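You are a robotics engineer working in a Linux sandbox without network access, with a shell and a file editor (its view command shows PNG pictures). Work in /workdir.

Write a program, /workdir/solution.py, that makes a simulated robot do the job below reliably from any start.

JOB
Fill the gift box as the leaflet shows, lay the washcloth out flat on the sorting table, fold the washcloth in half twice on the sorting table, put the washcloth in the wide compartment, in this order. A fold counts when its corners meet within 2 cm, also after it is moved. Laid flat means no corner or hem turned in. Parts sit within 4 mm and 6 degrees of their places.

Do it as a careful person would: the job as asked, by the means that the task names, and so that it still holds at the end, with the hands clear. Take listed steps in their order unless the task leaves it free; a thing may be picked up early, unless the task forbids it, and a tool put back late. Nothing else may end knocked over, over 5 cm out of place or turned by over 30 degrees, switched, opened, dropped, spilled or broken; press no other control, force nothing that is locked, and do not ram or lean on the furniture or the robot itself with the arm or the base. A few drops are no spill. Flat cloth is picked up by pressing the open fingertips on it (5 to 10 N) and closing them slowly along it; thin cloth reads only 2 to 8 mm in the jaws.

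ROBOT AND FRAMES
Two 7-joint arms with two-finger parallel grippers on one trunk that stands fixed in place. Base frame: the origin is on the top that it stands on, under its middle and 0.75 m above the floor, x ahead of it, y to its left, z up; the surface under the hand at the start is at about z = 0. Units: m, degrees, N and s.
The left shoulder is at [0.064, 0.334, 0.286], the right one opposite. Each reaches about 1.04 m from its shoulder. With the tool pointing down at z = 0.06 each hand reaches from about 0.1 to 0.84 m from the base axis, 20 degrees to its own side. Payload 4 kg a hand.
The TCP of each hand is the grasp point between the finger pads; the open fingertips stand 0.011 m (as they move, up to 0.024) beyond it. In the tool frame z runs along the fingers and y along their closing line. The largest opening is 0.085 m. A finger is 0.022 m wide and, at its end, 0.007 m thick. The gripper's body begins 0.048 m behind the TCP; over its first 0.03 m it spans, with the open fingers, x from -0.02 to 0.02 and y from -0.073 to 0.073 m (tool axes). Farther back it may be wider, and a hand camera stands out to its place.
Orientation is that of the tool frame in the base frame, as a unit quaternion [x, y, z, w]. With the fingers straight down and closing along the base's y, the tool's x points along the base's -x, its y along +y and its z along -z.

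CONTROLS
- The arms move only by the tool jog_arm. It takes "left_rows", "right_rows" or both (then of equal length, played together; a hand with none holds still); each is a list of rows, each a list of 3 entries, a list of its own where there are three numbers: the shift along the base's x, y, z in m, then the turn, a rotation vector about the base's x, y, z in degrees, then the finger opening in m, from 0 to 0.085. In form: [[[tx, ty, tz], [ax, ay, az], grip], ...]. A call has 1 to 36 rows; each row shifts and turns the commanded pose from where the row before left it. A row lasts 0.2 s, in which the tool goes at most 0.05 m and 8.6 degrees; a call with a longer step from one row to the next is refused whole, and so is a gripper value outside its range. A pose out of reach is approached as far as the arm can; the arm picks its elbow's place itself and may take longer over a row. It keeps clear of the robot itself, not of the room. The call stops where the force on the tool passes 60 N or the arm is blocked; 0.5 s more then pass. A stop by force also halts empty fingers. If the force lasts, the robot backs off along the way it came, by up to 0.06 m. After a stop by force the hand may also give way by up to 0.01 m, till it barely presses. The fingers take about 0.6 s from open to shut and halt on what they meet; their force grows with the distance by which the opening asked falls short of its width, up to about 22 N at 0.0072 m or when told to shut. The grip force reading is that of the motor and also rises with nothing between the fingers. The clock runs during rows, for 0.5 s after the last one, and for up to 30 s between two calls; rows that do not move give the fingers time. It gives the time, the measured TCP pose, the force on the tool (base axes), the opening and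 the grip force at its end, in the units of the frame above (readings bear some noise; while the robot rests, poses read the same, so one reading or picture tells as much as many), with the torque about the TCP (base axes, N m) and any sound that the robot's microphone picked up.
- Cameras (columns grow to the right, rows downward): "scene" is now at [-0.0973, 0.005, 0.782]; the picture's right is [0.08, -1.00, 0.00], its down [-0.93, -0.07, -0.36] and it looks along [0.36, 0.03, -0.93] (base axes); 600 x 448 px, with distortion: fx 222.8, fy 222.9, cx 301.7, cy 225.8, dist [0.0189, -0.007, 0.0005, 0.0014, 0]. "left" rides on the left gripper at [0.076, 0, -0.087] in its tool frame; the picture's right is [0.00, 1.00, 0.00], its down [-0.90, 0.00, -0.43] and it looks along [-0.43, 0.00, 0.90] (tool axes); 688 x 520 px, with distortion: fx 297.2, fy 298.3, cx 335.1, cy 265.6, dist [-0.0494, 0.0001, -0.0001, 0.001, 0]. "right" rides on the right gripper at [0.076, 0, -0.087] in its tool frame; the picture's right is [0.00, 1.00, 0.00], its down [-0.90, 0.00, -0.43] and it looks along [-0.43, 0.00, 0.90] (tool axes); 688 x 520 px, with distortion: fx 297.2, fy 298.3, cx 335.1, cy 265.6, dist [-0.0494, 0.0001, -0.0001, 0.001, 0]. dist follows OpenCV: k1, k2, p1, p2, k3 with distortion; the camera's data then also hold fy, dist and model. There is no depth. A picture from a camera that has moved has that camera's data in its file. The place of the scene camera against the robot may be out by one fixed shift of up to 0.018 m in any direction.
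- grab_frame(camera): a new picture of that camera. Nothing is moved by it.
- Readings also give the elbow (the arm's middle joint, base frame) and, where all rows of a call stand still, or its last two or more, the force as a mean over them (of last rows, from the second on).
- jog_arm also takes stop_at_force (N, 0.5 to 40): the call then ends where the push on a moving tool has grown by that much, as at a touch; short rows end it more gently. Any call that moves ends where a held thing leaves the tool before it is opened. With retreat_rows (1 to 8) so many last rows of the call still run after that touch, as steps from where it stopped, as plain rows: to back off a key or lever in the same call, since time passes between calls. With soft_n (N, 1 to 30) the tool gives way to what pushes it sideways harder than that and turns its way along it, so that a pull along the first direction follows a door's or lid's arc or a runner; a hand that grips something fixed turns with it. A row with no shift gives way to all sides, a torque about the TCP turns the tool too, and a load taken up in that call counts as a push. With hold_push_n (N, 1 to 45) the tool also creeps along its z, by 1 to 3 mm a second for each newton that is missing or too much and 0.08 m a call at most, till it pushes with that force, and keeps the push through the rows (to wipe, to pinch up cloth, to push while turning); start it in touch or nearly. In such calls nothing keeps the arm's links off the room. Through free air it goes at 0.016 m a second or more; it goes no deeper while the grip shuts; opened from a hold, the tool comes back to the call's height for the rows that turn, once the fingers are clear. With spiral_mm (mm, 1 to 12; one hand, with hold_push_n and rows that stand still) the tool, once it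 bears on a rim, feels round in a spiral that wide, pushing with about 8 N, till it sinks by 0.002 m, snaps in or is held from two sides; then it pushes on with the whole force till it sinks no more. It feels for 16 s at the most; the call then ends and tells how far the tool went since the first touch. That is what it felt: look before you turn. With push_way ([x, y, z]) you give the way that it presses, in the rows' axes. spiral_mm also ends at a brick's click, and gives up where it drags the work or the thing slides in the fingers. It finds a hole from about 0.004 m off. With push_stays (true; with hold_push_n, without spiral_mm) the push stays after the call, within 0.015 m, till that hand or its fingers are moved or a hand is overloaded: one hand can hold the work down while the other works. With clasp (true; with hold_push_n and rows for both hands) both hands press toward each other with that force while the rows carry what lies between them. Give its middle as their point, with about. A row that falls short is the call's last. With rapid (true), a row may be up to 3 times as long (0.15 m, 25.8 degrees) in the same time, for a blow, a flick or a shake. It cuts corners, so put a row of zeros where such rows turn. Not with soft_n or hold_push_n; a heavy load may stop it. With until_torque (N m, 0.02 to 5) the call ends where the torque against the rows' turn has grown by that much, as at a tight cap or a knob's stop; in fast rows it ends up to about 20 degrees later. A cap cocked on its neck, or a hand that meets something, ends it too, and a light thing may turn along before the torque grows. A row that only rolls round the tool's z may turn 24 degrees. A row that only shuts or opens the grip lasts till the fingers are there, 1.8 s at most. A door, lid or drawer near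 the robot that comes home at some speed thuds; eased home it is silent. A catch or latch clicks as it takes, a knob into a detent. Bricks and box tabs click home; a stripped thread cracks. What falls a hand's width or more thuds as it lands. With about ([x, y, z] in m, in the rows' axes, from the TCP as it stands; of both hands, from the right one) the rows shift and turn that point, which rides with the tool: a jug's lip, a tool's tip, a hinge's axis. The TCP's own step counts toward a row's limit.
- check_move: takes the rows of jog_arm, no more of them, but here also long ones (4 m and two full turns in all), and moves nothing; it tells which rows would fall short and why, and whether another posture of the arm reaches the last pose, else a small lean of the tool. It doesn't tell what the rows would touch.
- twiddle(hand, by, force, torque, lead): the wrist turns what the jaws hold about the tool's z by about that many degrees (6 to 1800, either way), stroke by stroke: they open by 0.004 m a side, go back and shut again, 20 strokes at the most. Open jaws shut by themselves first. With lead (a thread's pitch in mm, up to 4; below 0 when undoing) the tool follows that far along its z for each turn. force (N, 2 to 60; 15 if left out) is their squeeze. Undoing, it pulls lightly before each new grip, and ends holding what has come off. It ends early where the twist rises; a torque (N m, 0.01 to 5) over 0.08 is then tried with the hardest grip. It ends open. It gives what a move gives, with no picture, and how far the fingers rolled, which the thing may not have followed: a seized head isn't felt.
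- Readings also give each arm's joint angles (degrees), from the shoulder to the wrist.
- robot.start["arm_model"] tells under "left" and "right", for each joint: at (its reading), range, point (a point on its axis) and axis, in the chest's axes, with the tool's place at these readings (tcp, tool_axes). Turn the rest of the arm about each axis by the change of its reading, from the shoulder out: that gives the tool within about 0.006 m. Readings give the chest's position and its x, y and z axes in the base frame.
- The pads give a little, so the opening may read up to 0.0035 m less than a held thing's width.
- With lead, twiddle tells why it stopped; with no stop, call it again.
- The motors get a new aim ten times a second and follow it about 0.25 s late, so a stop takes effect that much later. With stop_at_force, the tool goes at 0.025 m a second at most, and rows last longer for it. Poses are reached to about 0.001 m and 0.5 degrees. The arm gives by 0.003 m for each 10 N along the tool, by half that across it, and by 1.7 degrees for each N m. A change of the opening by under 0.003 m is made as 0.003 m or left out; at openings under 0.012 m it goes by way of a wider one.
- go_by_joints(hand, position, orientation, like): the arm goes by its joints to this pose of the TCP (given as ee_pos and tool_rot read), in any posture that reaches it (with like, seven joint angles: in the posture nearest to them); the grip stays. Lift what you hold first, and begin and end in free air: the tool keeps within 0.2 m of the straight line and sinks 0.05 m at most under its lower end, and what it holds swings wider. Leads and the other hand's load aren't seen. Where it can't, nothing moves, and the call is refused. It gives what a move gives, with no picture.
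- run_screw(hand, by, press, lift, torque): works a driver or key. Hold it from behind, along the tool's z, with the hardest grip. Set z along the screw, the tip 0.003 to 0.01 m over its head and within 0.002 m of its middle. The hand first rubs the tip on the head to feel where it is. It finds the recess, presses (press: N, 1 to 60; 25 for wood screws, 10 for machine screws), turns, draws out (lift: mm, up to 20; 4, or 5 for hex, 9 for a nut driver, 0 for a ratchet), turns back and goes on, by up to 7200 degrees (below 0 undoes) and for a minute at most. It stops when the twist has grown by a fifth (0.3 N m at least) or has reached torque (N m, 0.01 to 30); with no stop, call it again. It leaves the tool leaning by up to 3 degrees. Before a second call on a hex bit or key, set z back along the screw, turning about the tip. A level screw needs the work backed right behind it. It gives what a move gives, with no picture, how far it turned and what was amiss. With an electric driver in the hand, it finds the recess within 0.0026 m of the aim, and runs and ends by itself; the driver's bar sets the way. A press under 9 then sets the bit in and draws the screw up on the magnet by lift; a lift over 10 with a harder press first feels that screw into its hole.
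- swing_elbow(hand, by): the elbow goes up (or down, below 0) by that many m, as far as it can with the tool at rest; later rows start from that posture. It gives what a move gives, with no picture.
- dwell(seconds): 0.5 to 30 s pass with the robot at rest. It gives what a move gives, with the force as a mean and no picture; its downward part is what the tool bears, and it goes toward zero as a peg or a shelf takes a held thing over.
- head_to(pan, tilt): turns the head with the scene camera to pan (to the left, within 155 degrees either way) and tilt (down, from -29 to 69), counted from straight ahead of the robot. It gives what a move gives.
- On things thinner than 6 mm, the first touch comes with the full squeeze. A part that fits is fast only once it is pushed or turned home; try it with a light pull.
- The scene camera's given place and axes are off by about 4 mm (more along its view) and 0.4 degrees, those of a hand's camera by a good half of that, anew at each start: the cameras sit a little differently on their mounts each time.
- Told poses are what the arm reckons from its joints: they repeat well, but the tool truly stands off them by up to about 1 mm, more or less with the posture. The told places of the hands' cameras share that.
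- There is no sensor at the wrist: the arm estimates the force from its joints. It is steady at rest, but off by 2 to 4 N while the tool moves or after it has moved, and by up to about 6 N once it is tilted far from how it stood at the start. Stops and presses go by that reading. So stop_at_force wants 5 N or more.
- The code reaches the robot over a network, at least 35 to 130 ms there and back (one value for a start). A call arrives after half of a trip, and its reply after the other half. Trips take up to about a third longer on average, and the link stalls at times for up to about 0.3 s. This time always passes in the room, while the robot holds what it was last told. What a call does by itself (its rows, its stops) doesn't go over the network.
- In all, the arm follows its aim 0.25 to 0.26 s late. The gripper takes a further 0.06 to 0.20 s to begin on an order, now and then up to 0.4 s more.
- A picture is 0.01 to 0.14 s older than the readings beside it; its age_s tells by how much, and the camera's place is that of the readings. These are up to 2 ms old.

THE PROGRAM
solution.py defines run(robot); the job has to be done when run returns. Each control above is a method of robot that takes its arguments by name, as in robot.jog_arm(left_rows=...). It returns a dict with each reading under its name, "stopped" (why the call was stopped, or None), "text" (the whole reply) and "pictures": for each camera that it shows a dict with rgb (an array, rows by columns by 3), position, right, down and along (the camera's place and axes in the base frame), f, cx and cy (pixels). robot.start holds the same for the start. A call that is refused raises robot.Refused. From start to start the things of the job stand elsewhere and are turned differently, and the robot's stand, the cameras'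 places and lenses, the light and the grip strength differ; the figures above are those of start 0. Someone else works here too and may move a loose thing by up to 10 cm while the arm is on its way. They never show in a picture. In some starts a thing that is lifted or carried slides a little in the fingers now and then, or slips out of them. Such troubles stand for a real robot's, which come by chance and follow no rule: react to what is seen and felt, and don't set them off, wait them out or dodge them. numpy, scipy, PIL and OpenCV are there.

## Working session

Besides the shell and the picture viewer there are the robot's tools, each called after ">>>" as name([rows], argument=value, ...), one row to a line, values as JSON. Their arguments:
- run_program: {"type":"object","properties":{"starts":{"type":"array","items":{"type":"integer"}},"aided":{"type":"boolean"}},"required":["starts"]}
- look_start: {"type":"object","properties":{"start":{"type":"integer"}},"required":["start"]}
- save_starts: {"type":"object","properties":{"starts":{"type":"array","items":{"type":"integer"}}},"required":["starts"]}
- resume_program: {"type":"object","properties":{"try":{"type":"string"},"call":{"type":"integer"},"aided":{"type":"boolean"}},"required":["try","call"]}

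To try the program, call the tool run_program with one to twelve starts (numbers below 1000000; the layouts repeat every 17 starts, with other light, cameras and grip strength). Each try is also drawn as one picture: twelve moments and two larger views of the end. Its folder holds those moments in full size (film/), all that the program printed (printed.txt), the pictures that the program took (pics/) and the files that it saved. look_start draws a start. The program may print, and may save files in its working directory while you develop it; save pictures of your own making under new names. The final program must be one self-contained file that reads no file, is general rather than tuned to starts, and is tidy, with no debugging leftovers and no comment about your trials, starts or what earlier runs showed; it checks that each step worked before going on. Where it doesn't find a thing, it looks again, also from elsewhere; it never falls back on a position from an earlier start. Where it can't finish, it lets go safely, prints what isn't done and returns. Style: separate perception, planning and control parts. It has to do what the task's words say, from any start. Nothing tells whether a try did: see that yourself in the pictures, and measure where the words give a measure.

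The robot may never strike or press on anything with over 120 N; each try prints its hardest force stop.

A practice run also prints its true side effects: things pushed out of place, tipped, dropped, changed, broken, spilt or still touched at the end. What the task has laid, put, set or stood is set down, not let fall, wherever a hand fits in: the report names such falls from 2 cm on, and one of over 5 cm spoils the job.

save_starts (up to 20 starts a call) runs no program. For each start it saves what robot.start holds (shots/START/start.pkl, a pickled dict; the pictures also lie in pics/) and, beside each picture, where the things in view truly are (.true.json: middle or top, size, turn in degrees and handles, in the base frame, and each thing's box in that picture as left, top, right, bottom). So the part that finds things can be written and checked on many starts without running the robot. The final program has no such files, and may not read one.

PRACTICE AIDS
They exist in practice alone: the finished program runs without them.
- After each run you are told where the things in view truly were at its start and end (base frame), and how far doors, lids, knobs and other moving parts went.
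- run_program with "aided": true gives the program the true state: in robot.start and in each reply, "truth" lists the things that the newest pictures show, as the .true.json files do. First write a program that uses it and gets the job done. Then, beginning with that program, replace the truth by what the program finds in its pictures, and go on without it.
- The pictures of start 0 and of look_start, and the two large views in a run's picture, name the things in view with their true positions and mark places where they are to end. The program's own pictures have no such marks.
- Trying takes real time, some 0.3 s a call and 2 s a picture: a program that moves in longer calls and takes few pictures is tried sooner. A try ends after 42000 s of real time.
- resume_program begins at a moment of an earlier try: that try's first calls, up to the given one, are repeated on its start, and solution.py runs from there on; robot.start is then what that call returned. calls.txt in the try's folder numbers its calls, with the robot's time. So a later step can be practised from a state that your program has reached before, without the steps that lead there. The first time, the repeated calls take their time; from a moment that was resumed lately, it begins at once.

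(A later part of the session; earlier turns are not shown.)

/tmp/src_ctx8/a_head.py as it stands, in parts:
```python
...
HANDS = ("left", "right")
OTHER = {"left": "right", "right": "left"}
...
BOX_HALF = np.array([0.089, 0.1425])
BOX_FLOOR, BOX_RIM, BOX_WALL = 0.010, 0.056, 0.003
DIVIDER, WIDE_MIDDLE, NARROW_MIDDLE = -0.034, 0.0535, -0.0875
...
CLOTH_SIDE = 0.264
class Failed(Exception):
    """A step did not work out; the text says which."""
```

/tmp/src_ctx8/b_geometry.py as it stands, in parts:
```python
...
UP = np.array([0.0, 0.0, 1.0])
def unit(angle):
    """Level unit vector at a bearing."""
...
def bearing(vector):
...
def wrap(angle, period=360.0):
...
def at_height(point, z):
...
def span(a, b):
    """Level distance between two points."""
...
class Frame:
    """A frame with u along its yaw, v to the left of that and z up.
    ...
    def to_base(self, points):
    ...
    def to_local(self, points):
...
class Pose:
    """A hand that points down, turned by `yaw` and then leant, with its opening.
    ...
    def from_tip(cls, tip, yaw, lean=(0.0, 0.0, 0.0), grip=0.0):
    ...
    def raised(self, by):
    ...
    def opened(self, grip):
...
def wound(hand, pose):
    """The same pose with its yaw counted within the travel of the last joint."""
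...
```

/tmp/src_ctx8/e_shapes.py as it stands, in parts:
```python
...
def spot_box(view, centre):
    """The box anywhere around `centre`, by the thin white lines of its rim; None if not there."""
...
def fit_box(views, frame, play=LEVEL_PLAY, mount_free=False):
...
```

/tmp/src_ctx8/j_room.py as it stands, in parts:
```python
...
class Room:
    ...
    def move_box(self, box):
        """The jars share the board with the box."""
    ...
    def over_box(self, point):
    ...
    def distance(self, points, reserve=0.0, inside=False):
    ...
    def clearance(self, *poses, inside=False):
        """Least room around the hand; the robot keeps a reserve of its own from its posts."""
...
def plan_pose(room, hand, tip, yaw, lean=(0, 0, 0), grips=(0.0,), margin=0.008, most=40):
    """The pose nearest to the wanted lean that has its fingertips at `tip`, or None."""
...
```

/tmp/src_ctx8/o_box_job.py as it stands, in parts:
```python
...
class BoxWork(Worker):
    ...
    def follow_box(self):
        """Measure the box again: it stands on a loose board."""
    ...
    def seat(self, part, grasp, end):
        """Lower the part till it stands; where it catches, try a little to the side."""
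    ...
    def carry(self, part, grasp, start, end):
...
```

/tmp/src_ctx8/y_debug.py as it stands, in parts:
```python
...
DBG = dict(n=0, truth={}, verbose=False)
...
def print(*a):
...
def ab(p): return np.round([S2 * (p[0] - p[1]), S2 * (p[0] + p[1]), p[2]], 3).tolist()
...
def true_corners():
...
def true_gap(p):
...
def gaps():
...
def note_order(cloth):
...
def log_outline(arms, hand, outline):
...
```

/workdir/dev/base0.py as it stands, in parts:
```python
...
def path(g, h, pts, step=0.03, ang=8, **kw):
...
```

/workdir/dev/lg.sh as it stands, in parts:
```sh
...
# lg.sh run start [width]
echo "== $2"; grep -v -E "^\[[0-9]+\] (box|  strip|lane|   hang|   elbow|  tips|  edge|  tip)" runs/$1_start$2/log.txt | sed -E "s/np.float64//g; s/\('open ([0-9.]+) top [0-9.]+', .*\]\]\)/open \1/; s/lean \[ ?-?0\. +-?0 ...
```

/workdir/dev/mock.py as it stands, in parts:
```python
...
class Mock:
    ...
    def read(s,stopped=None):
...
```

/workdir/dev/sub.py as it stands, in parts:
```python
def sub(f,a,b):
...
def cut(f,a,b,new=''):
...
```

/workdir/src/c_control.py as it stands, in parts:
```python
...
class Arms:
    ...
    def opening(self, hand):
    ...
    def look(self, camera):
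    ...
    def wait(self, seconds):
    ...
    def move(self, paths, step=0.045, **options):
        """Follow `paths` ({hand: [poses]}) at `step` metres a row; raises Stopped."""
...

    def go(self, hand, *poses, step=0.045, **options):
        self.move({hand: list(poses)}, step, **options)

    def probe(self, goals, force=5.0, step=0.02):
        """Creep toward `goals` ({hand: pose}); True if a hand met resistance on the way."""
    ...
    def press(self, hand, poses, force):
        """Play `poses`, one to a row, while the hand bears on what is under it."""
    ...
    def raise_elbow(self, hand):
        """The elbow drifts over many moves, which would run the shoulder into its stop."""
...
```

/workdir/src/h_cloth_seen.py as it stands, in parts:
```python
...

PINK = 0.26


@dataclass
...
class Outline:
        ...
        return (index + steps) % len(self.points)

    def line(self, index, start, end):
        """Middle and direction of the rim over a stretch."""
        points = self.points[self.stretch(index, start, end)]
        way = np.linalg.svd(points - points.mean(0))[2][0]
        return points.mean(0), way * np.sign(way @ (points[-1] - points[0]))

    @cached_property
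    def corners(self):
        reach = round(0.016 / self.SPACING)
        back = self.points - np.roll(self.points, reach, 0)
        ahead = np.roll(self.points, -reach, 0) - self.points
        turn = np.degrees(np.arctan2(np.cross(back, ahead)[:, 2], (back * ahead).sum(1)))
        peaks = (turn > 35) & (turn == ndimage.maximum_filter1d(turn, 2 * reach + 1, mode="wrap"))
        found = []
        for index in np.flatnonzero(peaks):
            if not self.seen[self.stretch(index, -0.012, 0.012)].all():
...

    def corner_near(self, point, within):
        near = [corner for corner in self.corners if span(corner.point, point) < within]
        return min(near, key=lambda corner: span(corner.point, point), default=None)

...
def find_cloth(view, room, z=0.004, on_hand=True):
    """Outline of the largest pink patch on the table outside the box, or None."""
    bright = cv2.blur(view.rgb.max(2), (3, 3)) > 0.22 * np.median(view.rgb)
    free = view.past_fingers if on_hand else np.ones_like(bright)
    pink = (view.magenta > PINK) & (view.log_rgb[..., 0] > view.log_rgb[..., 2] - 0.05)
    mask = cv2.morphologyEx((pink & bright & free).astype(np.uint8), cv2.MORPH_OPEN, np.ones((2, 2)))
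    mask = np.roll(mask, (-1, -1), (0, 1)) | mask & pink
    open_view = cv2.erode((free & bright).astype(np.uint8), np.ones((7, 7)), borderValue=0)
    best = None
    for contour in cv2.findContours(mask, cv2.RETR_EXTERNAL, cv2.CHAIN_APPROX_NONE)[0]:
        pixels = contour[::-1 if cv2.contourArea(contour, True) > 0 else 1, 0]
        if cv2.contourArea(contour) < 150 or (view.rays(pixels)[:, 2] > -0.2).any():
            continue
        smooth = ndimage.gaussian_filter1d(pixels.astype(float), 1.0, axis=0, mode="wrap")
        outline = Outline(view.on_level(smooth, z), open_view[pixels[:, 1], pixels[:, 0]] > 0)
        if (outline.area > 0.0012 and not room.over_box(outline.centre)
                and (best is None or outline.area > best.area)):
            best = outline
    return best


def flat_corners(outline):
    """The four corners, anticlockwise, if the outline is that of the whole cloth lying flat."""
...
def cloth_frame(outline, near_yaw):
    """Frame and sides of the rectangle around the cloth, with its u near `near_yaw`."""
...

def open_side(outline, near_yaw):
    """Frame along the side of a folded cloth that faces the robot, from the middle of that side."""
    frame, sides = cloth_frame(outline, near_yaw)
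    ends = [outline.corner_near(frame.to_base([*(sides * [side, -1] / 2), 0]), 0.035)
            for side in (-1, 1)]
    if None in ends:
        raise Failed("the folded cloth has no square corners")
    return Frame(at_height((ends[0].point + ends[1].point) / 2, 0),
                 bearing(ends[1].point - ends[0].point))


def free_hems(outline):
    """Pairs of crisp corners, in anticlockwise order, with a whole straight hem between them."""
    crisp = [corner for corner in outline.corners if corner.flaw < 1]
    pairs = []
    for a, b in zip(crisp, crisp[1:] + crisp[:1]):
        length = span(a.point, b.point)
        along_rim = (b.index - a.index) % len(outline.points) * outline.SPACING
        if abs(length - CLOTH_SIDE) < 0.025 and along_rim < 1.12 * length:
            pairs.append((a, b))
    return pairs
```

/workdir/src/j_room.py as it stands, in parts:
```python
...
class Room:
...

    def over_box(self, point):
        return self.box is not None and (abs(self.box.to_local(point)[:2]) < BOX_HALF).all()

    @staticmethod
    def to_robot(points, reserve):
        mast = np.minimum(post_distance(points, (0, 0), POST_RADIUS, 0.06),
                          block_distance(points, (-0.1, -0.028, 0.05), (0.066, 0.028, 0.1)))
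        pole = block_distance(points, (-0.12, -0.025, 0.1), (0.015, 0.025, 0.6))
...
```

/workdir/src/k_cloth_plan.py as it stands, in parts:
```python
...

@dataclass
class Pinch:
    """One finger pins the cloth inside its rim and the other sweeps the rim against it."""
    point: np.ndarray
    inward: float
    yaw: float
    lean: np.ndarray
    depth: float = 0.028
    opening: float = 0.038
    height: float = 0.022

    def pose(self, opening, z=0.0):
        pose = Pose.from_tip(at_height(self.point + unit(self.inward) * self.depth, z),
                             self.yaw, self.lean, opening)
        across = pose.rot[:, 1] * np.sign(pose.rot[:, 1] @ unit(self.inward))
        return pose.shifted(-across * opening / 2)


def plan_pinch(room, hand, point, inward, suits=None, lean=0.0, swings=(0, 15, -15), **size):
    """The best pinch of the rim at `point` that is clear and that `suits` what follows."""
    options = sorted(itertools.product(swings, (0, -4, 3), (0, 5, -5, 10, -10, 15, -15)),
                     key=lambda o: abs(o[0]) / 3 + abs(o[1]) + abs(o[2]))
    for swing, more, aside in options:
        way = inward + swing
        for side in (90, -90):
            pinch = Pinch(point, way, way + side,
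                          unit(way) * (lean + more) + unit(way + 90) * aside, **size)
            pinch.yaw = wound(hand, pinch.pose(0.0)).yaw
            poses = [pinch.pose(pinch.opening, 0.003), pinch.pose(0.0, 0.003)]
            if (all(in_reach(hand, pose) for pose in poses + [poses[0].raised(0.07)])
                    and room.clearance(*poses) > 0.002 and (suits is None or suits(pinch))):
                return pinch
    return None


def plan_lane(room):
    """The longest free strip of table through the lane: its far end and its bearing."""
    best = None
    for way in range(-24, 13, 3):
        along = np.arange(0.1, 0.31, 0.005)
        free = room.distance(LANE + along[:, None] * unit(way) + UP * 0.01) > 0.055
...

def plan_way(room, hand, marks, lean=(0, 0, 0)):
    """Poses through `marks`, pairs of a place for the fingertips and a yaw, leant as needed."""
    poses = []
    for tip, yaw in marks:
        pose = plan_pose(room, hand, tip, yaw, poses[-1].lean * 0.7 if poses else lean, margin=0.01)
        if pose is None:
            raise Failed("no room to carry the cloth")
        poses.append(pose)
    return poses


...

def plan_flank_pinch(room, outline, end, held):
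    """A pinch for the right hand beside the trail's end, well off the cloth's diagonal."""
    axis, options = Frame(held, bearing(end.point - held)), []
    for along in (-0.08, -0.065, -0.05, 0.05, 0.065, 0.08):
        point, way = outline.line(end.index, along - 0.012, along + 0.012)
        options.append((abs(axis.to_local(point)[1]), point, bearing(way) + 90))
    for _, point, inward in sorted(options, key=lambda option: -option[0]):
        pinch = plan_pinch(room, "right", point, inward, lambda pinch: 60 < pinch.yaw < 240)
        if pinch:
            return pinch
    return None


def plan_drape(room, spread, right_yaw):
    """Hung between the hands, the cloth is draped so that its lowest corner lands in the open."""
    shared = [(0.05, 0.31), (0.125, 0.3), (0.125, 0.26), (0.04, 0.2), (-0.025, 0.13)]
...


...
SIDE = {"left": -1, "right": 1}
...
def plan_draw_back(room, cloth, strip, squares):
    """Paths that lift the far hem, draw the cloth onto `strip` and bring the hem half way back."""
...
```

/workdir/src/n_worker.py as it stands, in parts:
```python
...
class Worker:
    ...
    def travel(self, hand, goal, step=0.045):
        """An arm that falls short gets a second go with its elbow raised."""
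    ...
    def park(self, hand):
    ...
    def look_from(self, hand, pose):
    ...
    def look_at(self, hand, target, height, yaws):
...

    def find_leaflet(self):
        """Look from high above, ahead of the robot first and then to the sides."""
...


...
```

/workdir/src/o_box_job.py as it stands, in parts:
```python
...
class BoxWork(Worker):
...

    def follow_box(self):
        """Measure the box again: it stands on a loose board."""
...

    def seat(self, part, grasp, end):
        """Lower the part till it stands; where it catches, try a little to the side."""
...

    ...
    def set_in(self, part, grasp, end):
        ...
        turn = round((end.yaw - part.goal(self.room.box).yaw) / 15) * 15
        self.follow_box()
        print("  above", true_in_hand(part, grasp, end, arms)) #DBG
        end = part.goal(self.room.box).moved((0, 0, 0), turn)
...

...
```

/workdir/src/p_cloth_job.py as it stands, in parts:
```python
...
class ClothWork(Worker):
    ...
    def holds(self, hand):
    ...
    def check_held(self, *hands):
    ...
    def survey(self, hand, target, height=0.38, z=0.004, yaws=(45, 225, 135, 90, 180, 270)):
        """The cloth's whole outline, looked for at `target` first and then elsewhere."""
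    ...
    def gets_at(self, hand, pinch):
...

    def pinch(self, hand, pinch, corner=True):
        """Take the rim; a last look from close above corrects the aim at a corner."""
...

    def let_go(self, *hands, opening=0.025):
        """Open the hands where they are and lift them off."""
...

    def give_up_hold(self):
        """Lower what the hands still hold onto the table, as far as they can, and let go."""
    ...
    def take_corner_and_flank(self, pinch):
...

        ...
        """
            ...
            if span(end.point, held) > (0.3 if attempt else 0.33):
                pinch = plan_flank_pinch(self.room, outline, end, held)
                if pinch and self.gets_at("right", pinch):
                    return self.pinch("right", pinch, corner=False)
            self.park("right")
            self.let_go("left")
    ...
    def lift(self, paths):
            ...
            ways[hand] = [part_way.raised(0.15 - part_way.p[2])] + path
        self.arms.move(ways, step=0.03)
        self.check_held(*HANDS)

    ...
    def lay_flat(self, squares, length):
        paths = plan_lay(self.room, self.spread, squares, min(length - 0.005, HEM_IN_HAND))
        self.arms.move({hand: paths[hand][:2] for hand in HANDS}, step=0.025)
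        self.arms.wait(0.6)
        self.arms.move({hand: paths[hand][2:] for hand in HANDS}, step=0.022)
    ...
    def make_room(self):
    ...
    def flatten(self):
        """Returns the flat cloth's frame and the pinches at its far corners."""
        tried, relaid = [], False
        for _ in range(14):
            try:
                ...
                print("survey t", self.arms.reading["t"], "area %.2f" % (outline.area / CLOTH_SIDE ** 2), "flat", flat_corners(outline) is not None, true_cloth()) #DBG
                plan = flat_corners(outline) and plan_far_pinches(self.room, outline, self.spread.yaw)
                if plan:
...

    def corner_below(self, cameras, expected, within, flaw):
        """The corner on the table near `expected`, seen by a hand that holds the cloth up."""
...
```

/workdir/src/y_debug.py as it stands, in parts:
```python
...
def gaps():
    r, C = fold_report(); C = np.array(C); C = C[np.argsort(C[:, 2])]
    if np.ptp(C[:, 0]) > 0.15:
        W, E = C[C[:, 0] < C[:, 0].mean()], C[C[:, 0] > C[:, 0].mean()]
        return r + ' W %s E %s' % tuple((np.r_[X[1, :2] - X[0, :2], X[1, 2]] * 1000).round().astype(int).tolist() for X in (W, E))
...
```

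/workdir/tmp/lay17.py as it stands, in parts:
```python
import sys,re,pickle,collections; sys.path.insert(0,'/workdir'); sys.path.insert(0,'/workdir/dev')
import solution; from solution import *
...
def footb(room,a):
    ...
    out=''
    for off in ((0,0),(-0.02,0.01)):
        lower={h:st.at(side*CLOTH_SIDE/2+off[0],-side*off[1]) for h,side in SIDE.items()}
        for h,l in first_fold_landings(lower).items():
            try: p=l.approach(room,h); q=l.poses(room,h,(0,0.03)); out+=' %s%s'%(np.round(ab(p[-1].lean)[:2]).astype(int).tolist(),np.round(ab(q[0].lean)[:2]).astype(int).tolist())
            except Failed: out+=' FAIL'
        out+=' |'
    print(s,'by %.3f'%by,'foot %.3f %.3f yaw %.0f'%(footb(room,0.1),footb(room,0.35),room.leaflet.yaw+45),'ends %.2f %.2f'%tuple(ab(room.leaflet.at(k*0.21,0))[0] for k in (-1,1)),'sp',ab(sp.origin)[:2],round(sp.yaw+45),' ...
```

```bash
cd /workdir; grep -l "overs" runs/0[67]*/log.txt | while read f; do echo $f; grep -E "overs|room|pushed|free|STOWED" $f | sed 's/np.float64//g' | cut -c1-200; done; cat src/d_view.py | sed -n 1,113p | grep -n "def \|class "; grep -n "^def \|^class " src/e_shapes.py src/f_parts.py
```

```text
runs/074_start130/log.txt
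[0] ('065_start130', {'overs': (0, 0.008, 0.016), 'inset': 0.05, 'yaw': 135, 'grip': 0.03, 'z': 0.013})
[3]   STOWED gap3d 0.030 xy 0.024 top 0.046 [[0, 0, 13], [0, -5, 18], [-21, 7, 17], [-3, 1, 40]] [-0.046, -0.011, 0.013]
[4] room 0.009 from [-0.052 -0.01   0.022]
[5] pushed 0  0.021 top 0.046 [[0, 0, 13], [3, -3, 20], [-9, 14, 17], [1, 4, 44]] [-0.4 -1.2  6.7] [ 2.5 -2.8  6.6]
[6] free  0.021 top 0.048 [[0, 0, 13], [5, -1, 20], [-7, 16, 13], [2, 1, 47]] [-0.076, -0.03, 0.013] [0.528, -0.065, 0.031]
[7] room 0.007 from [-0.076 -0.026  0.023]
[8] pushed 0.008  0.018 top 0.050 [[0, 0, 13], [6, 1, 19], [-6, 15, 13], [1, 2, 50]] [-0.3 -0.8  7.3] [ 3.2 -0.8  6.1]
[9] free  0.018 top 0.053 [[0, 0, 13], [6, -1, 19], [-6, 13, 13], [1, -1, 50]] [-0.079, -0.031, 0.013] [0.527, -0.066, 0.031]
[10] room 0.005 from [-0.079 -0.028  0.024]
[11] pushed 0.016  0.018 top 0.059 [[0, 0, 12], [7, 0, 18], [-5, 14, 12], [3, 0, 51]] [ 0.2 -0.6  6.8] [3.5 0.  5.7]
[12] free  0.023 top 0.069 [[0, 0, 12], [5, -1, 17], [-5, 14, 13], [13, 0, 63]] [-0.08, -0.032, 0.012] [0.526, -0.066, 0.031]
runs/075_start125/log.txt
[0] ('065_start125', {'overs': (0, 0.008, 0.016), 'inset': 0.05, 'yaw': 135, 'grip': 0.03, 'z': 0.013})
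[3]   STOWED gap3d 0.033 xy 0.019 top 0.044 [[0, 0, 13], [1, 3, 19], [4, 1, 24], [19, 2, 40]] [-0.067, -0.015, 0.013]
[4] room 0.009 from [-0.061 -0.013  0.024]
[5] pushed 0  0.021 top 0.043 [[0, 0, 13], [0, 3, 20], [4, 1, 24], [20, 6, 41]] [1.2 0.5 7.2] [3.8 1.7 6.7]
[6] free  0.016 top 0.043 [[0, 0, 13], [0, 4, 19], [0, -1, 23], [15, -2, 41]] [-0.083, -0.025, 0.013] [0.528, -0.065, 0.031]
[7] room 0.007 from [-0.08  -0.025  0.024]
[8] pushed 0.008  0.017 top 0.050 [[0, 0, 13], [0, 4, 19], [0, -3, 22], [16, -2, 46]] [-0.5  3.8  5.7] [4.1 1.8 5.4]
[9] free  0.017 top 0.048 [[0, 0, 13], [0, 4, 19], [0, -3, 22], [15, -5, 46]] [-0.085, -0.027, 0.013] [0.527, -0.066, 0.031]
[10] room 0.005 from [-0.081 -0.028  0.025]
[11] pushed 0.016  0.025 top 0.062 [[0, 0, 12], [0, 4, 18], [2, -4, 20], [24, -4, 57]] [2.1 1.7 7.2] [4.8 2.5 3.9]
[12] free  0.031 top 0.062 [[0, 0, 12], [0, 4, 18], [2, -4, 19], [29, -6, 60]] [-0.085, -0.027, 0.012] [0.526, -0.066, 0.031]
5:class View:
8:    def __init__(self, picture, cast=np.ones(3)):
17:    def remounted(self, error):
24:    def project(self, points):
36:    def rays(self, pixels):
40:    def on_level(self, pixels, z):
46:    def log_rgb(self):
50:    def magenta(self):
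55:    def past_fingers(self):
63:    def white(self):
69:    def hsv(self):
75:    def brown(self):
83:    def at_pixels(image, pixels):
89:    def sample(self, image, points):
94:class Grid:
97:    def __init__(self, frame, u_range, v_range, cell):
101:    def points(self, z):
105:    def to_base(self, cells, z=0.0):
110:    def to_cells(self, points):
src/e_shapes.py:5:def search(view, image, marks, centre, reach, yaws, cell=0.003):
src/e_shapes.py:23:class Edges:
src/e_shapes.py:63:class Fit:
src/e_shapes.py:75:def fit_edges(sights, frame, reaches, contrast, play=LEVEL_PLAY, mount_free=False):
src/e_shapes.py:108:def box_walls():
src/e_shapes.py:119:def spot_box(view, centre):
src/e_shapes.py:129:def fit_box(views, frame, play=LEVEL_PLAY, mount_free=False):
src/e_shapes.py:142:def spot_leaflet(view, centre, reach=0.22):
src/f_parts.py:15:def white_of(view, box):
src/f_parts.py:22:def colour_mask(hsv, colour, floor=0.05):
src/f_parts.py:28:def patches(mask, least):
src/f_parts.py:35:def spot_jars(view, colour):
src/f_parts.py:47:def outline_jar(views, colour, place):
src/f_parts.py:75:def fit_lid(views, colour, lid, play=(0.01, 0.01, 0.005, 0, 15, 15)):
src/f_parts.py:92:def lid_shows(view, colour, lid):
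src/f_parts.py:97:def strip_borders(length, seen_from):
src/f_parts.py:105:def fit_strip(views, length, strip, share=0.7, play=LEVEL_PLAY):
src/f_parts.py:114:def spot_strip(view, length, centre, reach, box):
src/f_parts.py:128:def read_plan(view, leaflet):
```

```bash
cd /workdir; git status 2>/dev/null | head -3; cp -r src tmp/src_ctx10; cat > tmp/ed.py <<'EOF'
import sys; sys.path.insert(0,'/workdir/dev')
from sub import sub, cut

# ---- perception
cut('h_cloth_seen.py', 'def open_side(', 'def free_hems(', '''def end_points(outline, near_yaw):
    """Frame of a cloth folded once, and the places on its two ends that are to meet.

    They are measured from the fold, whose corners are crisp even where the layers are not flush.
    """
    frame, sides = cloth_frame(outline, near_yaw)
    corners = [outline.corner_near(frame.to_base([*(sides * [side, 1] / 2), 0]), 0.03) for side in (-1, 1)]
    if None in corners:
        raise Failed("the folded cloth has no square corners")
    ends = [outline.along(corner, way * END_FROM_FOLD) for corner, way in zip(corners, (1, -1))]
    return Frame(frame.origin, bearing(corners[1].point - corners[0].point)), ends


def corner_stack(outline, box):
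    """Where the four corners of the pad lie in the box: at its end near the divider and the robot."""
    local = box.to_local(outline.points)[:, :2]
    near = np.linalg.norm(local - local[local.sum(1).argmin()], axis=1) < 0.035
    return local[near].min(0) + (0.009, 0.005)


''')
sub('h_cloth_seen.py', '''    @cached_property
    def corners(self):''', '''    def along(self, corner, length):
        """The point on the rim that is `length` metres, anticlockwise, from a corner."""
        middle, way = self.line(corner.index, length - 0.025, length + 0.025)
        return middle + way * (length - (middle - corner.point) @ way)

    @cached_property
    def corners(self):''')
sub('h_cloth_seen.py', 'PINK = 0.26\n', 'PINK = 0.26\nEND_FROM_FOLD = 0.068\n')
sub('h_cloth_seen.py', 'Outline of the largest pink patch on the table outside the box, or None.', 'Outline of the largest pink patch that is not among the jars, or None.')
sub('h_cloth_seen.py', 'not room.over_box(outline.centre)', 'not room.among_jars(outline.centre)')
sub('j_room.py', '''    def over_box(self, point):
        return self.box is not None and (abs(self.box.to_local(point)[:2]) < BOX_HALF).all()
''', '''    def over_box(self, point):
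        return (abs(self.box.to_local(point)[:2]) < BOX_HALF).all()

    def among_jars(self, point):
        u, v, _ = self.box.to_local(point)
        return abs(u) < BOX_HALF[0] + 0.03 and -BOX_HALF[1] - 0.06 < v < DIVIDER
''')

# ---- planning
cut('k_cloth_plan.py', 'def plan_flank_pinch(', 'def plan_drape(', '''def plan_flank_pinches(room, outline, end, held):
    """Pinches for the right hand beside the trail's end, those far off the cloth's diagonal first."""
    axis, options = Frame(held, bearing(end.point - held)), []
    for along in (-0.08, -0.065, -0.05, 0.05, 0.065, 0.08):
        point, way = outline.line(end.index, along - 0.012, along + 0.012)
        options.append((abs(axis.to_local(point)[1]), point, bearing(way) + 90))
    pinches = (plan_pinch(room, "right", point, inward, lambda pinch: 60 < pinch.yaw < 240)
               for _, point, inward in sorted(options, key=lambda option: -option[0]))
    return filter(None, pinches)


''')
sub('k_cloth_plan.py', '''def plan_way(room, hand, marks, lean=(0, 0, 0)):''', '''def plan_way(room, hand, marks, lean=(0, 0, 0), most=40):''')
sub('k_cloth_plan.py', '''        pose = plan_pose(room, hand, tip, yaw, poses[-1].lean * 0.7 if poses else lean, margin=0.01)''',
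 '''        pose = plan_pose(room, hand, tip, yaw, poses[-1].lean * 0.7 if poses else lean,
                         margin=0.01, most=most)''')
cut('k_cloth_plan.py', '@dataclass\nclass Landing:', None, '''@dataclass
class Landing:
    """Where a held rim is to be set down: the pinch to undo there, and the way it comes from."""
    pinch: Pinch
    z: float
    back: float

    def beside(self, room, hand, marks):
        tip = self.pinch.pose(0.0, self.z).tip
        return plan_way(room, hand, [(tip + unit(self.back) * along + UP * above, self.pinch.yaw)
                                     for along, above in marks], most=25)

    def approach(self, room, hand):
        return self.beside(room, hand, ((0.05, 0.065), (0.012, 0.03), (0.004, 0.015)))

    def release(self, room, hand):
        """Down, open and away; the inner finger stays put meanwhile, so that it drags nothing."""
        openings = (0.0, 0.012, 0.022, 0.03, 0.03)
        clear = plan_pose(room, hand, self.pinch.pose(0.0, self.z).tip, self.pinch.yaw,
                          grips=(0.0, openings[-1]), margin=0.004, most=25)
        if clear is None:
            raise Failed("no room to set the fold down")
        poses = [replace(self.pinch, lean=clear.lean).pose(opening, self.z) for opening in openings]
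        away = self.beside(room, hand, ((0.03, 0.08),))[0].opened(openings[-1])
        return poses + [poses[-1].raised(0.02), away]


def first_fold_landings(lower):
    """Both far corners go onto the near ones in `lower`, a little toward the second fold's end.

    The layer that ends up inside the second fold takes a shorter way round than the outer one.
    The slight skew is taken out again when the pad is drawn into the box.
    """
    hem = Frame(at_height((lower["left"] + lower["right"]) / 2, 0),
                bearing(lower["right"] - lower["left"]))
    return {hand: Landing(Pinch(hem.at(side * (CLOTH_SIDE / 2 + 0.004) - 0.011, 0.002 - 0.005 * side),
                                hem.yaw + 90 + 45 * side, hem.yaw + 180 + 45 * side, np.zeros(3)),
                          0.02, hem.yaw + 75) for hand, side in SIDE.items()}


def second_fold_landing(point, yaw):
    return Landing(Pinch(at_height(point, 0), yaw, yaw + 90, np.zeros(3), 0.041), 0.026, yaw)


def end_pinch(point, yaw, lean=10):
    """The pinch that takes both layers at the end of a cloth folded once along `yaw`."""
    return Pinch(point, yaw + 180, yaw + 90, unit(yaw + 180) * lean, 0.031, 0.042)


def plan_second_fold(room, point, yaw):
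    """The pinch at the end near the box, and the poses that draw the cloth on and turn it back."""
    for lean in (10, 7, 4):
        pinch = end_pinch(point, yaw, lean)
        if room.clearance(pinch.pose(pinch.opening, 0.003)) > 0.002:
            marks = [(at_height(point + unit(yaw) * along, z), pinch.yaw)
                     for along, z in ((-0.028, 0.05), (0.012, 0.135), (-0.043, 0.125))]
            return pinch, plan_way(room, "left", marks, pinch.lean)
    raise Failed("no room to take the end of the cloth")


def plan_strip(room, spread):
    """Where the cloth should lie after its first fold, so that the hand gets at both its ends."""
    best, half = None, CLOTH_SIDE / 2
    rim = [(u, v, 0.01) for u in np.linspace(-half, half, 7) for v in (0, 0.04, 0.09, half + 0.005)]
    for u, v in itertools.product(np.arange(-0.06, 0.031, 0.004), np.arange(-0.04, 0.011, 0.005)):
        strip = Frame(spread.at(u, v), spread.yaw)
        pinch = end_pinch(strip.at(half + 0.003, half / 2), strip.yaw, 4)
        set_down = [Pose.from_tip(strip.at(along - half, aside, z), strip.yaw + 135, grip=0.03)
                    for along, aside, z in ((0.005, 0.02, 0.02), (0.018, 0.07, 0.085))]
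        rooms = [room.distance(strip.to_base(rim)).min() - 0.004,
                 room.clearance(pinch.pose(pinch.opening, 0.003)) + 0.008, room.clearance(*set_down)]
        score = min(*rooms, 0.025) + 0.2 * np.minimum(rooms, 0.04).sum() - 0.02 * abs(u)
        if best is None or score > best[0]:
            best = score, strip, rooms
    print("  strip", ab(best[1].origin), np.round(best[2], 3)) #DBG
    return best[1]


def plan_stow(room, pad, sides):
    """The pinch that takes all four layers at the second fold, and the poses that lift the pad,
    draw it taut over the box's rim into the wide compartment and let go of it."""
    box, turn = room.box, wrap(room.box.yaw - pad.yaw)

    def way(pinch, aside):
        start, lean, v = pinch.pose(0.0).tip, unit(box.yaw) * -8, WIDE_MIDDLE + aside + 0.007
        marks = [(start + unit(pad.yaw) * along + UP * z, pinch.yaw, pinch.lean)
                 for along, z in ((0.0, 0.05), (0.0, 0.11), (0.03, 0.17))]
        marks += [(box.at(u, v, z), pinch.yaw + turn, lean) for u, z in (
            (-0.09, 0.165), (-0.06, 0.15), (-0.045, 0.125), (-0.01, 0.09), (0.013, 0.05),
            (0.024, 0.027), (0.038, 0.022))]
        poses = [plan_pose(room, "right", *mark, margin=-1) for mark in marks]
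        return poses if all(poses) else None

    for aside in (-0.035, -0.02, 0.0):
        pinch = plan_pinch(room, "right", pad.at(sides[0] / 2, aside), pad.yaw + 180,
                           lambda pinch: way(pinch, aside), 8, (0,), depth=0.035, opening=0.049, height=0.05)
        if pinch:
            poses = way(pinch, aside)
            end = poses[-1]
            undo = Pinch(end.tip + unit(box.yaw) * pinch.depth, box.yaw + 180, end.yaw, end.lean, pinch.depth)
            release = [undo.pose(opening, end.tip[2] + 0.1 * opening) for opening in (0.02, 0.028, 0.028)]
            return pinch, poses, release + [release[-1].raised(0.03), release[-1].raised(0.09)]
    raise Failed("the folded cloth is out of reach")


def plan_tuck(box, stack):
    """Poses that press on the pad and slide its corners, now at `stack`, into the compartment's corner."""
    def at(place, z):
        tip = box.at(place[0] + 0.05, place[1] + 0.05, BOX_FLOOR + z)
        return wound("right", Pose.from_tip(tip, box.yaw + 135, grip=0.03))

    home = np.array([BOX_WALL - BOX_HALF[0], DIVIDER + BOX_WALL / 2]) - 0.003
    return [at(stack, 0.06), at(stack, 0.013), at(home, 0.013), at(home, 0.03), at(home, 0.09)]


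def plan_fetch(room, point, spread):
    """Poses that gather up the cloth at `point` in the wide compartment and carry it to the table."""
    box = room.box
    u, v, _ = np.clip(box.to_local(point), (-0.025, WIDE_MIDDLE - 0.04, 0), (0.025, WIDE_MIDDLE + 0.04, 0))
    pinch = Pinch(box.at(u + 0.03, v), box.yaw + 180, box.yaw + 90, np.zeros(3), 0.06, 0.06, 0.06)
    marks = [box.at(u, v, 0.32), spread.at(0.03, 0.03, 0.32), spread.at(0.0, 0.03, 0.05)]
    return pinch, plan_way(room, "right", [(tip, box.yaw + 135) for tip in marks])
''')

# ---- job
sub('p_cloth_job.py', '''                pinch = plan_flank_pinch(self.room, outline, end, held)
                if pinch and self.gets_at("right", pinch):
                    return self.pinch("right", pinch, corner=False)
''', '''                for pinch in plan_flank_pinches(self.room, outline, end, held):
                    if self.gets_at("right", pinch):
                        return self.pinch("right", pinch, corner=False)
''')
sub('p_cloth_job.py', '''        self.arms.move({hand: paths[hand][:2] for hand in HANDS}, step=0.025)
        self.arms.wait(0.6)''', '''        self.arms.carry({hand: paths[hand][:2] for hand in HANDS}, step=0.025)
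        self.arms.wait(0.6)''')
sub('p_cloth_job.py', '''        self.arms.move(ways, step=0.03)
        self.check_held(*HANDS)''', '''        self.arms.carry(ways, step=0.03)
        self.check_held(*HANDS)''')
sub('c_control.py', '''    def go(self, hand, *poses''', '''    def carry(self, paths, step):
        """Like move; arms that get in each other's way make for the goal again with raised elbows."""
        for hand in paths:
            self.raise_elbow(hand)
        try:
            self.move(paths, step)
        except Stopped:
            if self.reading["stopped"]:
                raise
            for hand in paths:
                self.raise_elbow(hand)
            self.move({hand: path[-1:] for hand, path in paths.items()}, step)

    def go(self, hand, *poses''')
cut('p_cloth_job.py', '    def corner_below(', None, '''    def corner_below(self, cameras, expected, within, flaw, z=0.004):
        """The outline and its corner near `expected`, seen by a hand that holds the cloth up."""
        for camera in cameras:
            outline = find_cloth(self.arms.look(camera), self.room, z)
            log_outline(self.arms, camera, outline) #DBG
            corner = outline and outline.corner_near(expected, within, flaw)
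            if corner:
                print("   lower", camera, ab(corner.point - expected), true_gap(corner.point)) #DBG
                return outline, corner
        raise Failed("the corner to fold onto is not in sight")

    def approach(self, landings):
        self.arms.move({hand: landing.approach(self.room, hand) for hand, landing in landings.items()},
                       step=0.02)
        self.check_held(*landings)

    def release(self, landings):
        paths = {hand: landing.release(self.room, hand) for hand, landing in landings.items()}
        print("   land", {h: (ab(p[0].tip), np.round(ab(p[0].lean)[:2]).tolist()) for h, p in paths.items()}) #DBG
        self.arms.move({hand: path[:1] for hand, path in paths.items()}, step=0.012)
        with suppress(Stopped):
            self.arms.move({hand: path[1:] for hand, path in paths.items()})

    def fold_first(self, cloth, plans):
        """Both hands take the far hem, draw the cloth away from the robot and fold it toward it."""
        note_order(cloth) #DBG
        for hand, (pinch, _) in plans.items():
            self.pinch(hand, pinch)
        squares = {hand: square for hand, (_, square) in plans.items()}
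        self.arms.move(plan_draw_back(self.room, cloth, self.strip, squares), step=0.02)
        self.check_held(*HANDS)
        lower = {hand: self.corner_below((hand, OTHER[hand]), self.strip.at(side * CLOTH_SIDE / 2, 0),
                                         0.06, 2)[1].point for hand, side in SIDE.items()}
        self.approach(first_fold_landings(lower))
        for hand in HANDS:
            with suppress(Failed):
                lower[hand] = self.corner_below((hand,), lower[hand], 0.02, 1)[1].point
        self.release(first_fold_landings(lower))

    def fold_second(self, outline):
        """The left hand takes the end near the box, draws the cloth on and folds it back."""
        strip, (_, far) = end_points(outline, self.strip.yaw)
        pinch, poses = plan_second_fold(self.room, far, strip.yaw)
        self.pinch("left", pinch, corner=False)
        self.arms.go("left", *poses, step=0.02)
        self.check_held("left")
        outline, corner = self.corner_below(("left",), strip.at(-0.038, CLOTH_SIDE / 4), 0.05, 2, ONE_FOLD)
        landings = {"left": second_fold_landing(outline.along(corner, END_FROM_FOLD), strip.yaw)}
        self.approach(landings)
        self.release(landings)

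    def check_fold(self, target, z, most):
        """The folded cloth's outline. Corners that miss each other make it longer or wider."""
        self.park("right")
        outline = self.survey("left", target, 0.26, z)
        _, sides = cloth_frame(outline, self.strip.yaw)
        print("  FOLD rect", np.round(sides, 4), "area %.4f" % outline.area, gaps()) #DBG
        if (sides > most).any() or outline.area < 0.8 * np.prod(most):
            raise Failed("the corners do not meet")
        return outline

    def view_compartment(self):
        box = self.room.box
        view = self.look_at("right", box.at(0, WIDE_MIDDLE), 0.25, [box.yaw + turn for turn in (90, 180, 270)])
        self.follow_box(view)
        return view

    def pad_in_box(self):
        outline = find_cloth(self.view_compartment(), self.room, BOX_FLOOR + 0.014)
        log_outline(self.arms, "right", outline) #DBG
        if outline is None or not self.room.over_box(outline.centre):
            raise Failed("the cloth is not in the wide compartment")
        print("  INBOX", gaps(), np.round(self.room.box.to_local(true_corners()).mean(0), 3).tolist(), np.round(corner_stack(outline, self.room.box), 3), np.round(cloth_frame(outline, self.room.box.yaw)[1], 3), "area %.4f" % outline.area) #DBG
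        return outline

    def stow(self, outline):
        arms = self.arms
        self.park("left")
        self.view_compartment()
        pinch, poses, release = plan_stow(self.room, *cloth_frame(outline, self.strip.yaw))
        self.pinch("right", pinch, corner=False, z=TWO_FOLDS)
        arms.go("right", *poses[:3], step=0.02)
        self.check_held("right")
        arms.go("right", *poses[3:6], step=0.02)
        arms.go("right", *poses[6:], step=0.012)
        self.check_held("right")
        arms.go("right", *release)

    def tuck(self):
        """The walls bring the corners together again that have fanned out on the way."""
        stack = corner_stack(self.pad_in_box(), self.room.box)
        above, down, home, *away = plan_tuck(self.room.box, stack)
        self.travel("right", above)
        self.arms.go("right", down, step=0.012)
        self.arms.go("right", home, home, step=0.006)
        self.arms.go("right", *away, step=0.012)
        outline = self.pad_in_box()
        if (cloth_frame(outline, self.room.box.yaw)[1] > (0.165, 0.155)).any():
            raise Failed("the folds have come apart")

    def fetch(self, outline):
        """Take a cloth that has not come to lie as it should out of the box again."""
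        pinch, poses = plan_fetch(self.room, outline.centre, self.spread)
        self.park("left")
        self.travel("right", pinch.pose(pinch.opening, 0.1))
        self.gather("right", pinch)
        self.arms.go("right", *poses, step=0.03)
        self.let_go("right")

    def pack(self):
        self.make_room()
        for _ in range(6):
            cloth, plans = self.flatten()
            try:
                self.fold_first(cloth, plans)
                self.fold_second(self.check_fold(self.strip.at(0, 0.065), ONE_FOLD, (0.285, 0.145)))
                self.stow(self.check_fold(self.strip.at(0.035, 0.065), TWO_FOLDS, (0.15, 0.145)))
                return self.tuck()
            except Failed as trouble:
                print("Folding starts over:", trouble)
                self.give_up_hold()
        raise Failed("the washcloth is not folded and packed")
''')
sub('h_cloth_seen.py', '''    def corner_near(self, point, within):
        near = [corner for corner in self.corners if span(corner.point, point) < within]''', '''    def corner_near(self, point, within, flaw=math.inf):
        near = [corner for corner in self.corners
                if span(corner.point, point) < within and corner.flaw < flaw]''')
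sub('h_cloth_seen.py', 'END_FROM_FOLD = 0.068\n', 'END_FROM_FOLD = 0.068\n# Heights at which the rim of the folded cloth shows.\nONE_FOLD, TWO_FOLDS = 0.011, 0.02\n')
cut('p_cloth_job.py', '    def pinch(self', '    def let_go(', '''    def pinch(self, hand, pinch, corner=True, z=0.004):
        """Take the rim; a last look from close above corrects the aim at a corner."""
        above = pinch.pose(pinch.opening, pinch.height + 0.053)
        outline = find_cloth(self.look_from(hand, above), self.room, z)
        log_outline(self.arms, hand, outline) #DBG
        if outline is None or min(span(p, pinch.point) for p in outline.points) > 0.02:
            raise Failed("the cloth is no longer where it was seen")
        seen = outline.corner_near(pinch.point, 0.015) if corner else None
        return self.gather(hand, replace(pinch, point=seen.point) if seen else pinch)

    def gather(self, hand, pinch):
        """Press the open fingers on the cloth and close them along it."""
        arms = self.arms
        for slant in (0, 6):
            pinch = replace(pinch, lean=pinch.lean + unit(pinch.inward) * slant)
            arms.go(hand, pinch.pose(pinch.opening, pinch.height))
            if not arms.probe({hand: pinch.pose(pinch.opening, -0.008)}):
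                raise Failed("the fingers did not meet the table")
            z = arms.pose(hand).tip[2] #DBG
            openings = [*np.linspace(pinch.opening, 0.38 * pinch.opening, 4), 0.0, 0.0]
            arms.press(hand, [pinch.pose(opening) for opening in openings], force=8.0)
            print("  pinched", hand, "z %.4f" % z, "op", arms.opening(hand), "gf", arms.reading[hand + "_grip_force"], "lean", np.round(pinch.lean), true_gap(arms.pose(hand).tip)) #DBG
            if self.holds(hand):
                return pinch
            arms.go(hand, arms.pose(hand).raised(0.015))
        raise Failed("the fingers did not catch the cloth")

''')
sub('p_cloth_job.py', '''                plan = flat_corners(outline) and plan_far''', '''                if self.room.over_box(outline.centre):
                    self.fetch(outline)
                    continue
                plan = flat_corners(outline) and plan_far''')
sub('p_cloth_job.py', 'for _ in range(14):', 'for _ in range(18):')

# follow_box is shared
cut('o_box_job.py', '    def follow_box(', '    def seat(')
sub('o_box_job.py', '        self.follow_box()\n', '        self.follow_box(arms.look("right"))\n')
sub('n_worker.py', '''    def find_leaflet(self):''', '''    def follow_box(self, view):
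        """Measure the box again in a picture of the right hand: it stands on a loose board."""
        old = self.room.box
        fit = fit_box([view], old)
        print("  box", fit and (np.round((fit.frame.origin - old.origin) * 1e3, 1), "%.2f" % (fit.frame.yaw - old.yaw), fit.pieces)) #DBG
        if fit is None:
            target = old.at(0, 0, BOX_RIM)
            fit = spot_box(self.look_at("right", target, 0.35, [self.arms.pose("right").yaw]), target)
            if fit is None:
                raise Failed("the box is not in sight")
        self.room.move_box(fit.frame)

    def find_leaflet(self):''')
sub('y_debug.py', '''    if np.ptp(C[:, 0]) > 0.15:
        W, E''', '''    if np.ptp(C[:, 0]) > 0.15 and (C[:, 0] < C[:, 0].mean()).sum() == 2:
        W, E''')
EOF
python3 tmp/ed.py && python3 dev/build.py dev && sed -i 's/l.poses(room,h,(0,0.03))/l.release(room,h)/; s/for off in ((0,0),(-0.02,0.01))/for off in ((0,0),(-0.02,0.01),(0.015,0))/' tmp/lay17.py && python3 - <<'EOF'
s=open('/workdir/tmp/lay17.py').read()
s=s.replace("        out+=' |'\n","""        try: pn,_=plan_second_fold(room,st.at(0.135+off[0],0.068),st.yaw); out+=' L%.0f'%np.linalg.norm(pn.lean)
        except Failed: out+=' FAIL2'
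        try: pn,ps,_=plan_stow(room,Frame(st.at(0.033+off[0],0.068),st.yaw),(0.14,0.135)); out+=' S%s'%np.round(ab(pn.lean)[:2]).astype(int).tolist()
        except Failed: out+=' FAIL3'
        out+=' |'
""").replace("'by %.3f'%by,'foot %.3f %.3f yaw %.0f'%(footb(room,0.1),footb(room,0.35),room.leaflet.yaw+45),'ends %.2f %.2f'%tuple(ab(room.leaflet.at(k*0.21,0))[0] for k in (-1,1)),","").replace("'lane',lane[1]+45,","").replace("out+=' %s%s'%(np.round(ab(p[-1].lean)[:2]).astype(int).tolist(),np.round(ab(q[0].lean)[:2]).astype(int).tolist())","out+=' %.0f/%.0f'%(max(np.linalg.norm(x.lean) for x in p),np.linalg.norm(q[0].lean))")
open('/workdir/tmp/lay17.py','w').write(s)
EOF
python3 tmp/lay17.py
```

```text
0 sp [0.234, 0.003] 7 st [0.237, -0.026]  0/0 8/10 L10 S[-7, -6] | 0/0 12/10 L10 S[-7, -11] | 0/0 8/10 L7 S[-7, -6] |
1 sp [0.244, 0.011] -3 st [0.238, -0.029]  0/0 12/15 L7 S[-9, -10] | 15/5 12/15 L10 S[-9, -10] | 0/0 12/10 FAIL2 S[-9, -10] |
2 sp [0.265, 0.007] -9 st [0.235, -0.028]  0/0 12/15 L7 S[-9, -9] | 21/20 16/15 L10 S[-10, -14] | 0/0 12/15 FAIL2 S[-9, -9] |
3 sp [0.224, 0.001] 3 st [0.231, 0.006]  10/0 5/5 L10 S[-8, -5] | 26/25 8/5 L10 S[-8, -5] | 0/0 5/10 L10 S[-8, -5] |
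4 sp [0.233, 0.007] -2 st [0.228, -0.008]  10/0 8/10 L10 S[-4, -10] | FAIL 8/10 L10 S[-11, -5] | 0/0 8/10 L10 S[-8, 0] |
5 sp [0.232, 0.008] 14 st [0.238, -0.031]  0/0 8/10 L10 S[-7, -7] | 5/0 8/10 L10 S[-9, -8] | 0/0 8/5 L10 S[-7, -7] |
6 sp [0.234, 0.003] 7 st [0.238, -0.031]  0/0 8/10 L10 S[-10, -6] | 0/0 12/15 L10 S[-7, -11] | 0/0 8/10 L7 S[-7, -6] |
7 sp [0.235, 0.003] 9 st [0.237, -0.037]  0/0 8/10 L10 S[-10, -7] | 5/0 12/15 L10 S[-6, -11] | 0/0 8/10 L7 S[-7, -6] |
8 sp [0.23, 0.003] 8 st [0.236, -0.037]  0/0 8/10 L10 S[-7, -11] | 0/0 12/15 L10 S[-7, -11] | 0/0 8/10 L7 S[-10, -6] |
9 sp [0.256, 0.009] -4 st [0.237, -0.03]  0/0 12/15 L7 S[-9, -9] | 15/5 16/15 L10 S[-9, -9] | 0/0 12/10 FAIL2 S[-9, -9] |
10 sp [0.247, 0.002] -4 st [0.236, -0.038]  0/0 12/15 L7 S[-9, -9] | 10/5 23/15 L10 S[-9, -14] | 0/0 12/15 FAIL2 S[-9, -9] |
11 sp [0.244, 0.001] 4 st [0.235, -0.034]  0/0 12/10 L10 S[-7, -11] | 5/5 12/15 L10 S[-7, -11] | 0/0 8/10 L4 S[-11, -6] |
12 sp [0.262, 0.013] -8 st [0.237, -0.024]  0/0 12/15 L4 S[-9, -9] | 21/20 16/15 L10 S[-9, -9] | 0/0 12/15 FAIL2 S[-9, -9] |
13 sp [0.229, 0.003] 6 st [0.237, -0.031]  0/0 8/10 L10 S[-10, -6] | 0/0 12/15 L10 S[-7, -11] | 0/0 8/10 L7 S[-7, -6] |
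14 sp [0.251, 0.008] -5 st [0.236, -0.031]  0/0 12/15 L7 S[-9, -9] | 15/10 12/15 L10 S[-9, -9] | 0/0 12/15 FAIL2 S[-9, -9] |
15 sp [0.242, 0.007] 0 st [0.234, -0.033]  0/0 12/15 L10 S[-8, -10] | 10/5 12/15 L10 S[-8, -10] | 0/0 12/10 FAIL2 S[-8, -10] |
16 sp [0.247, 0.006] -4 st [0.237, -0.034]  0/0 12/15 L7 S[-9, -9] | 15/5 15/15 L10 S[-9, -9] | 0/0 12/15 FAIL2 S[-9, -9] |
```

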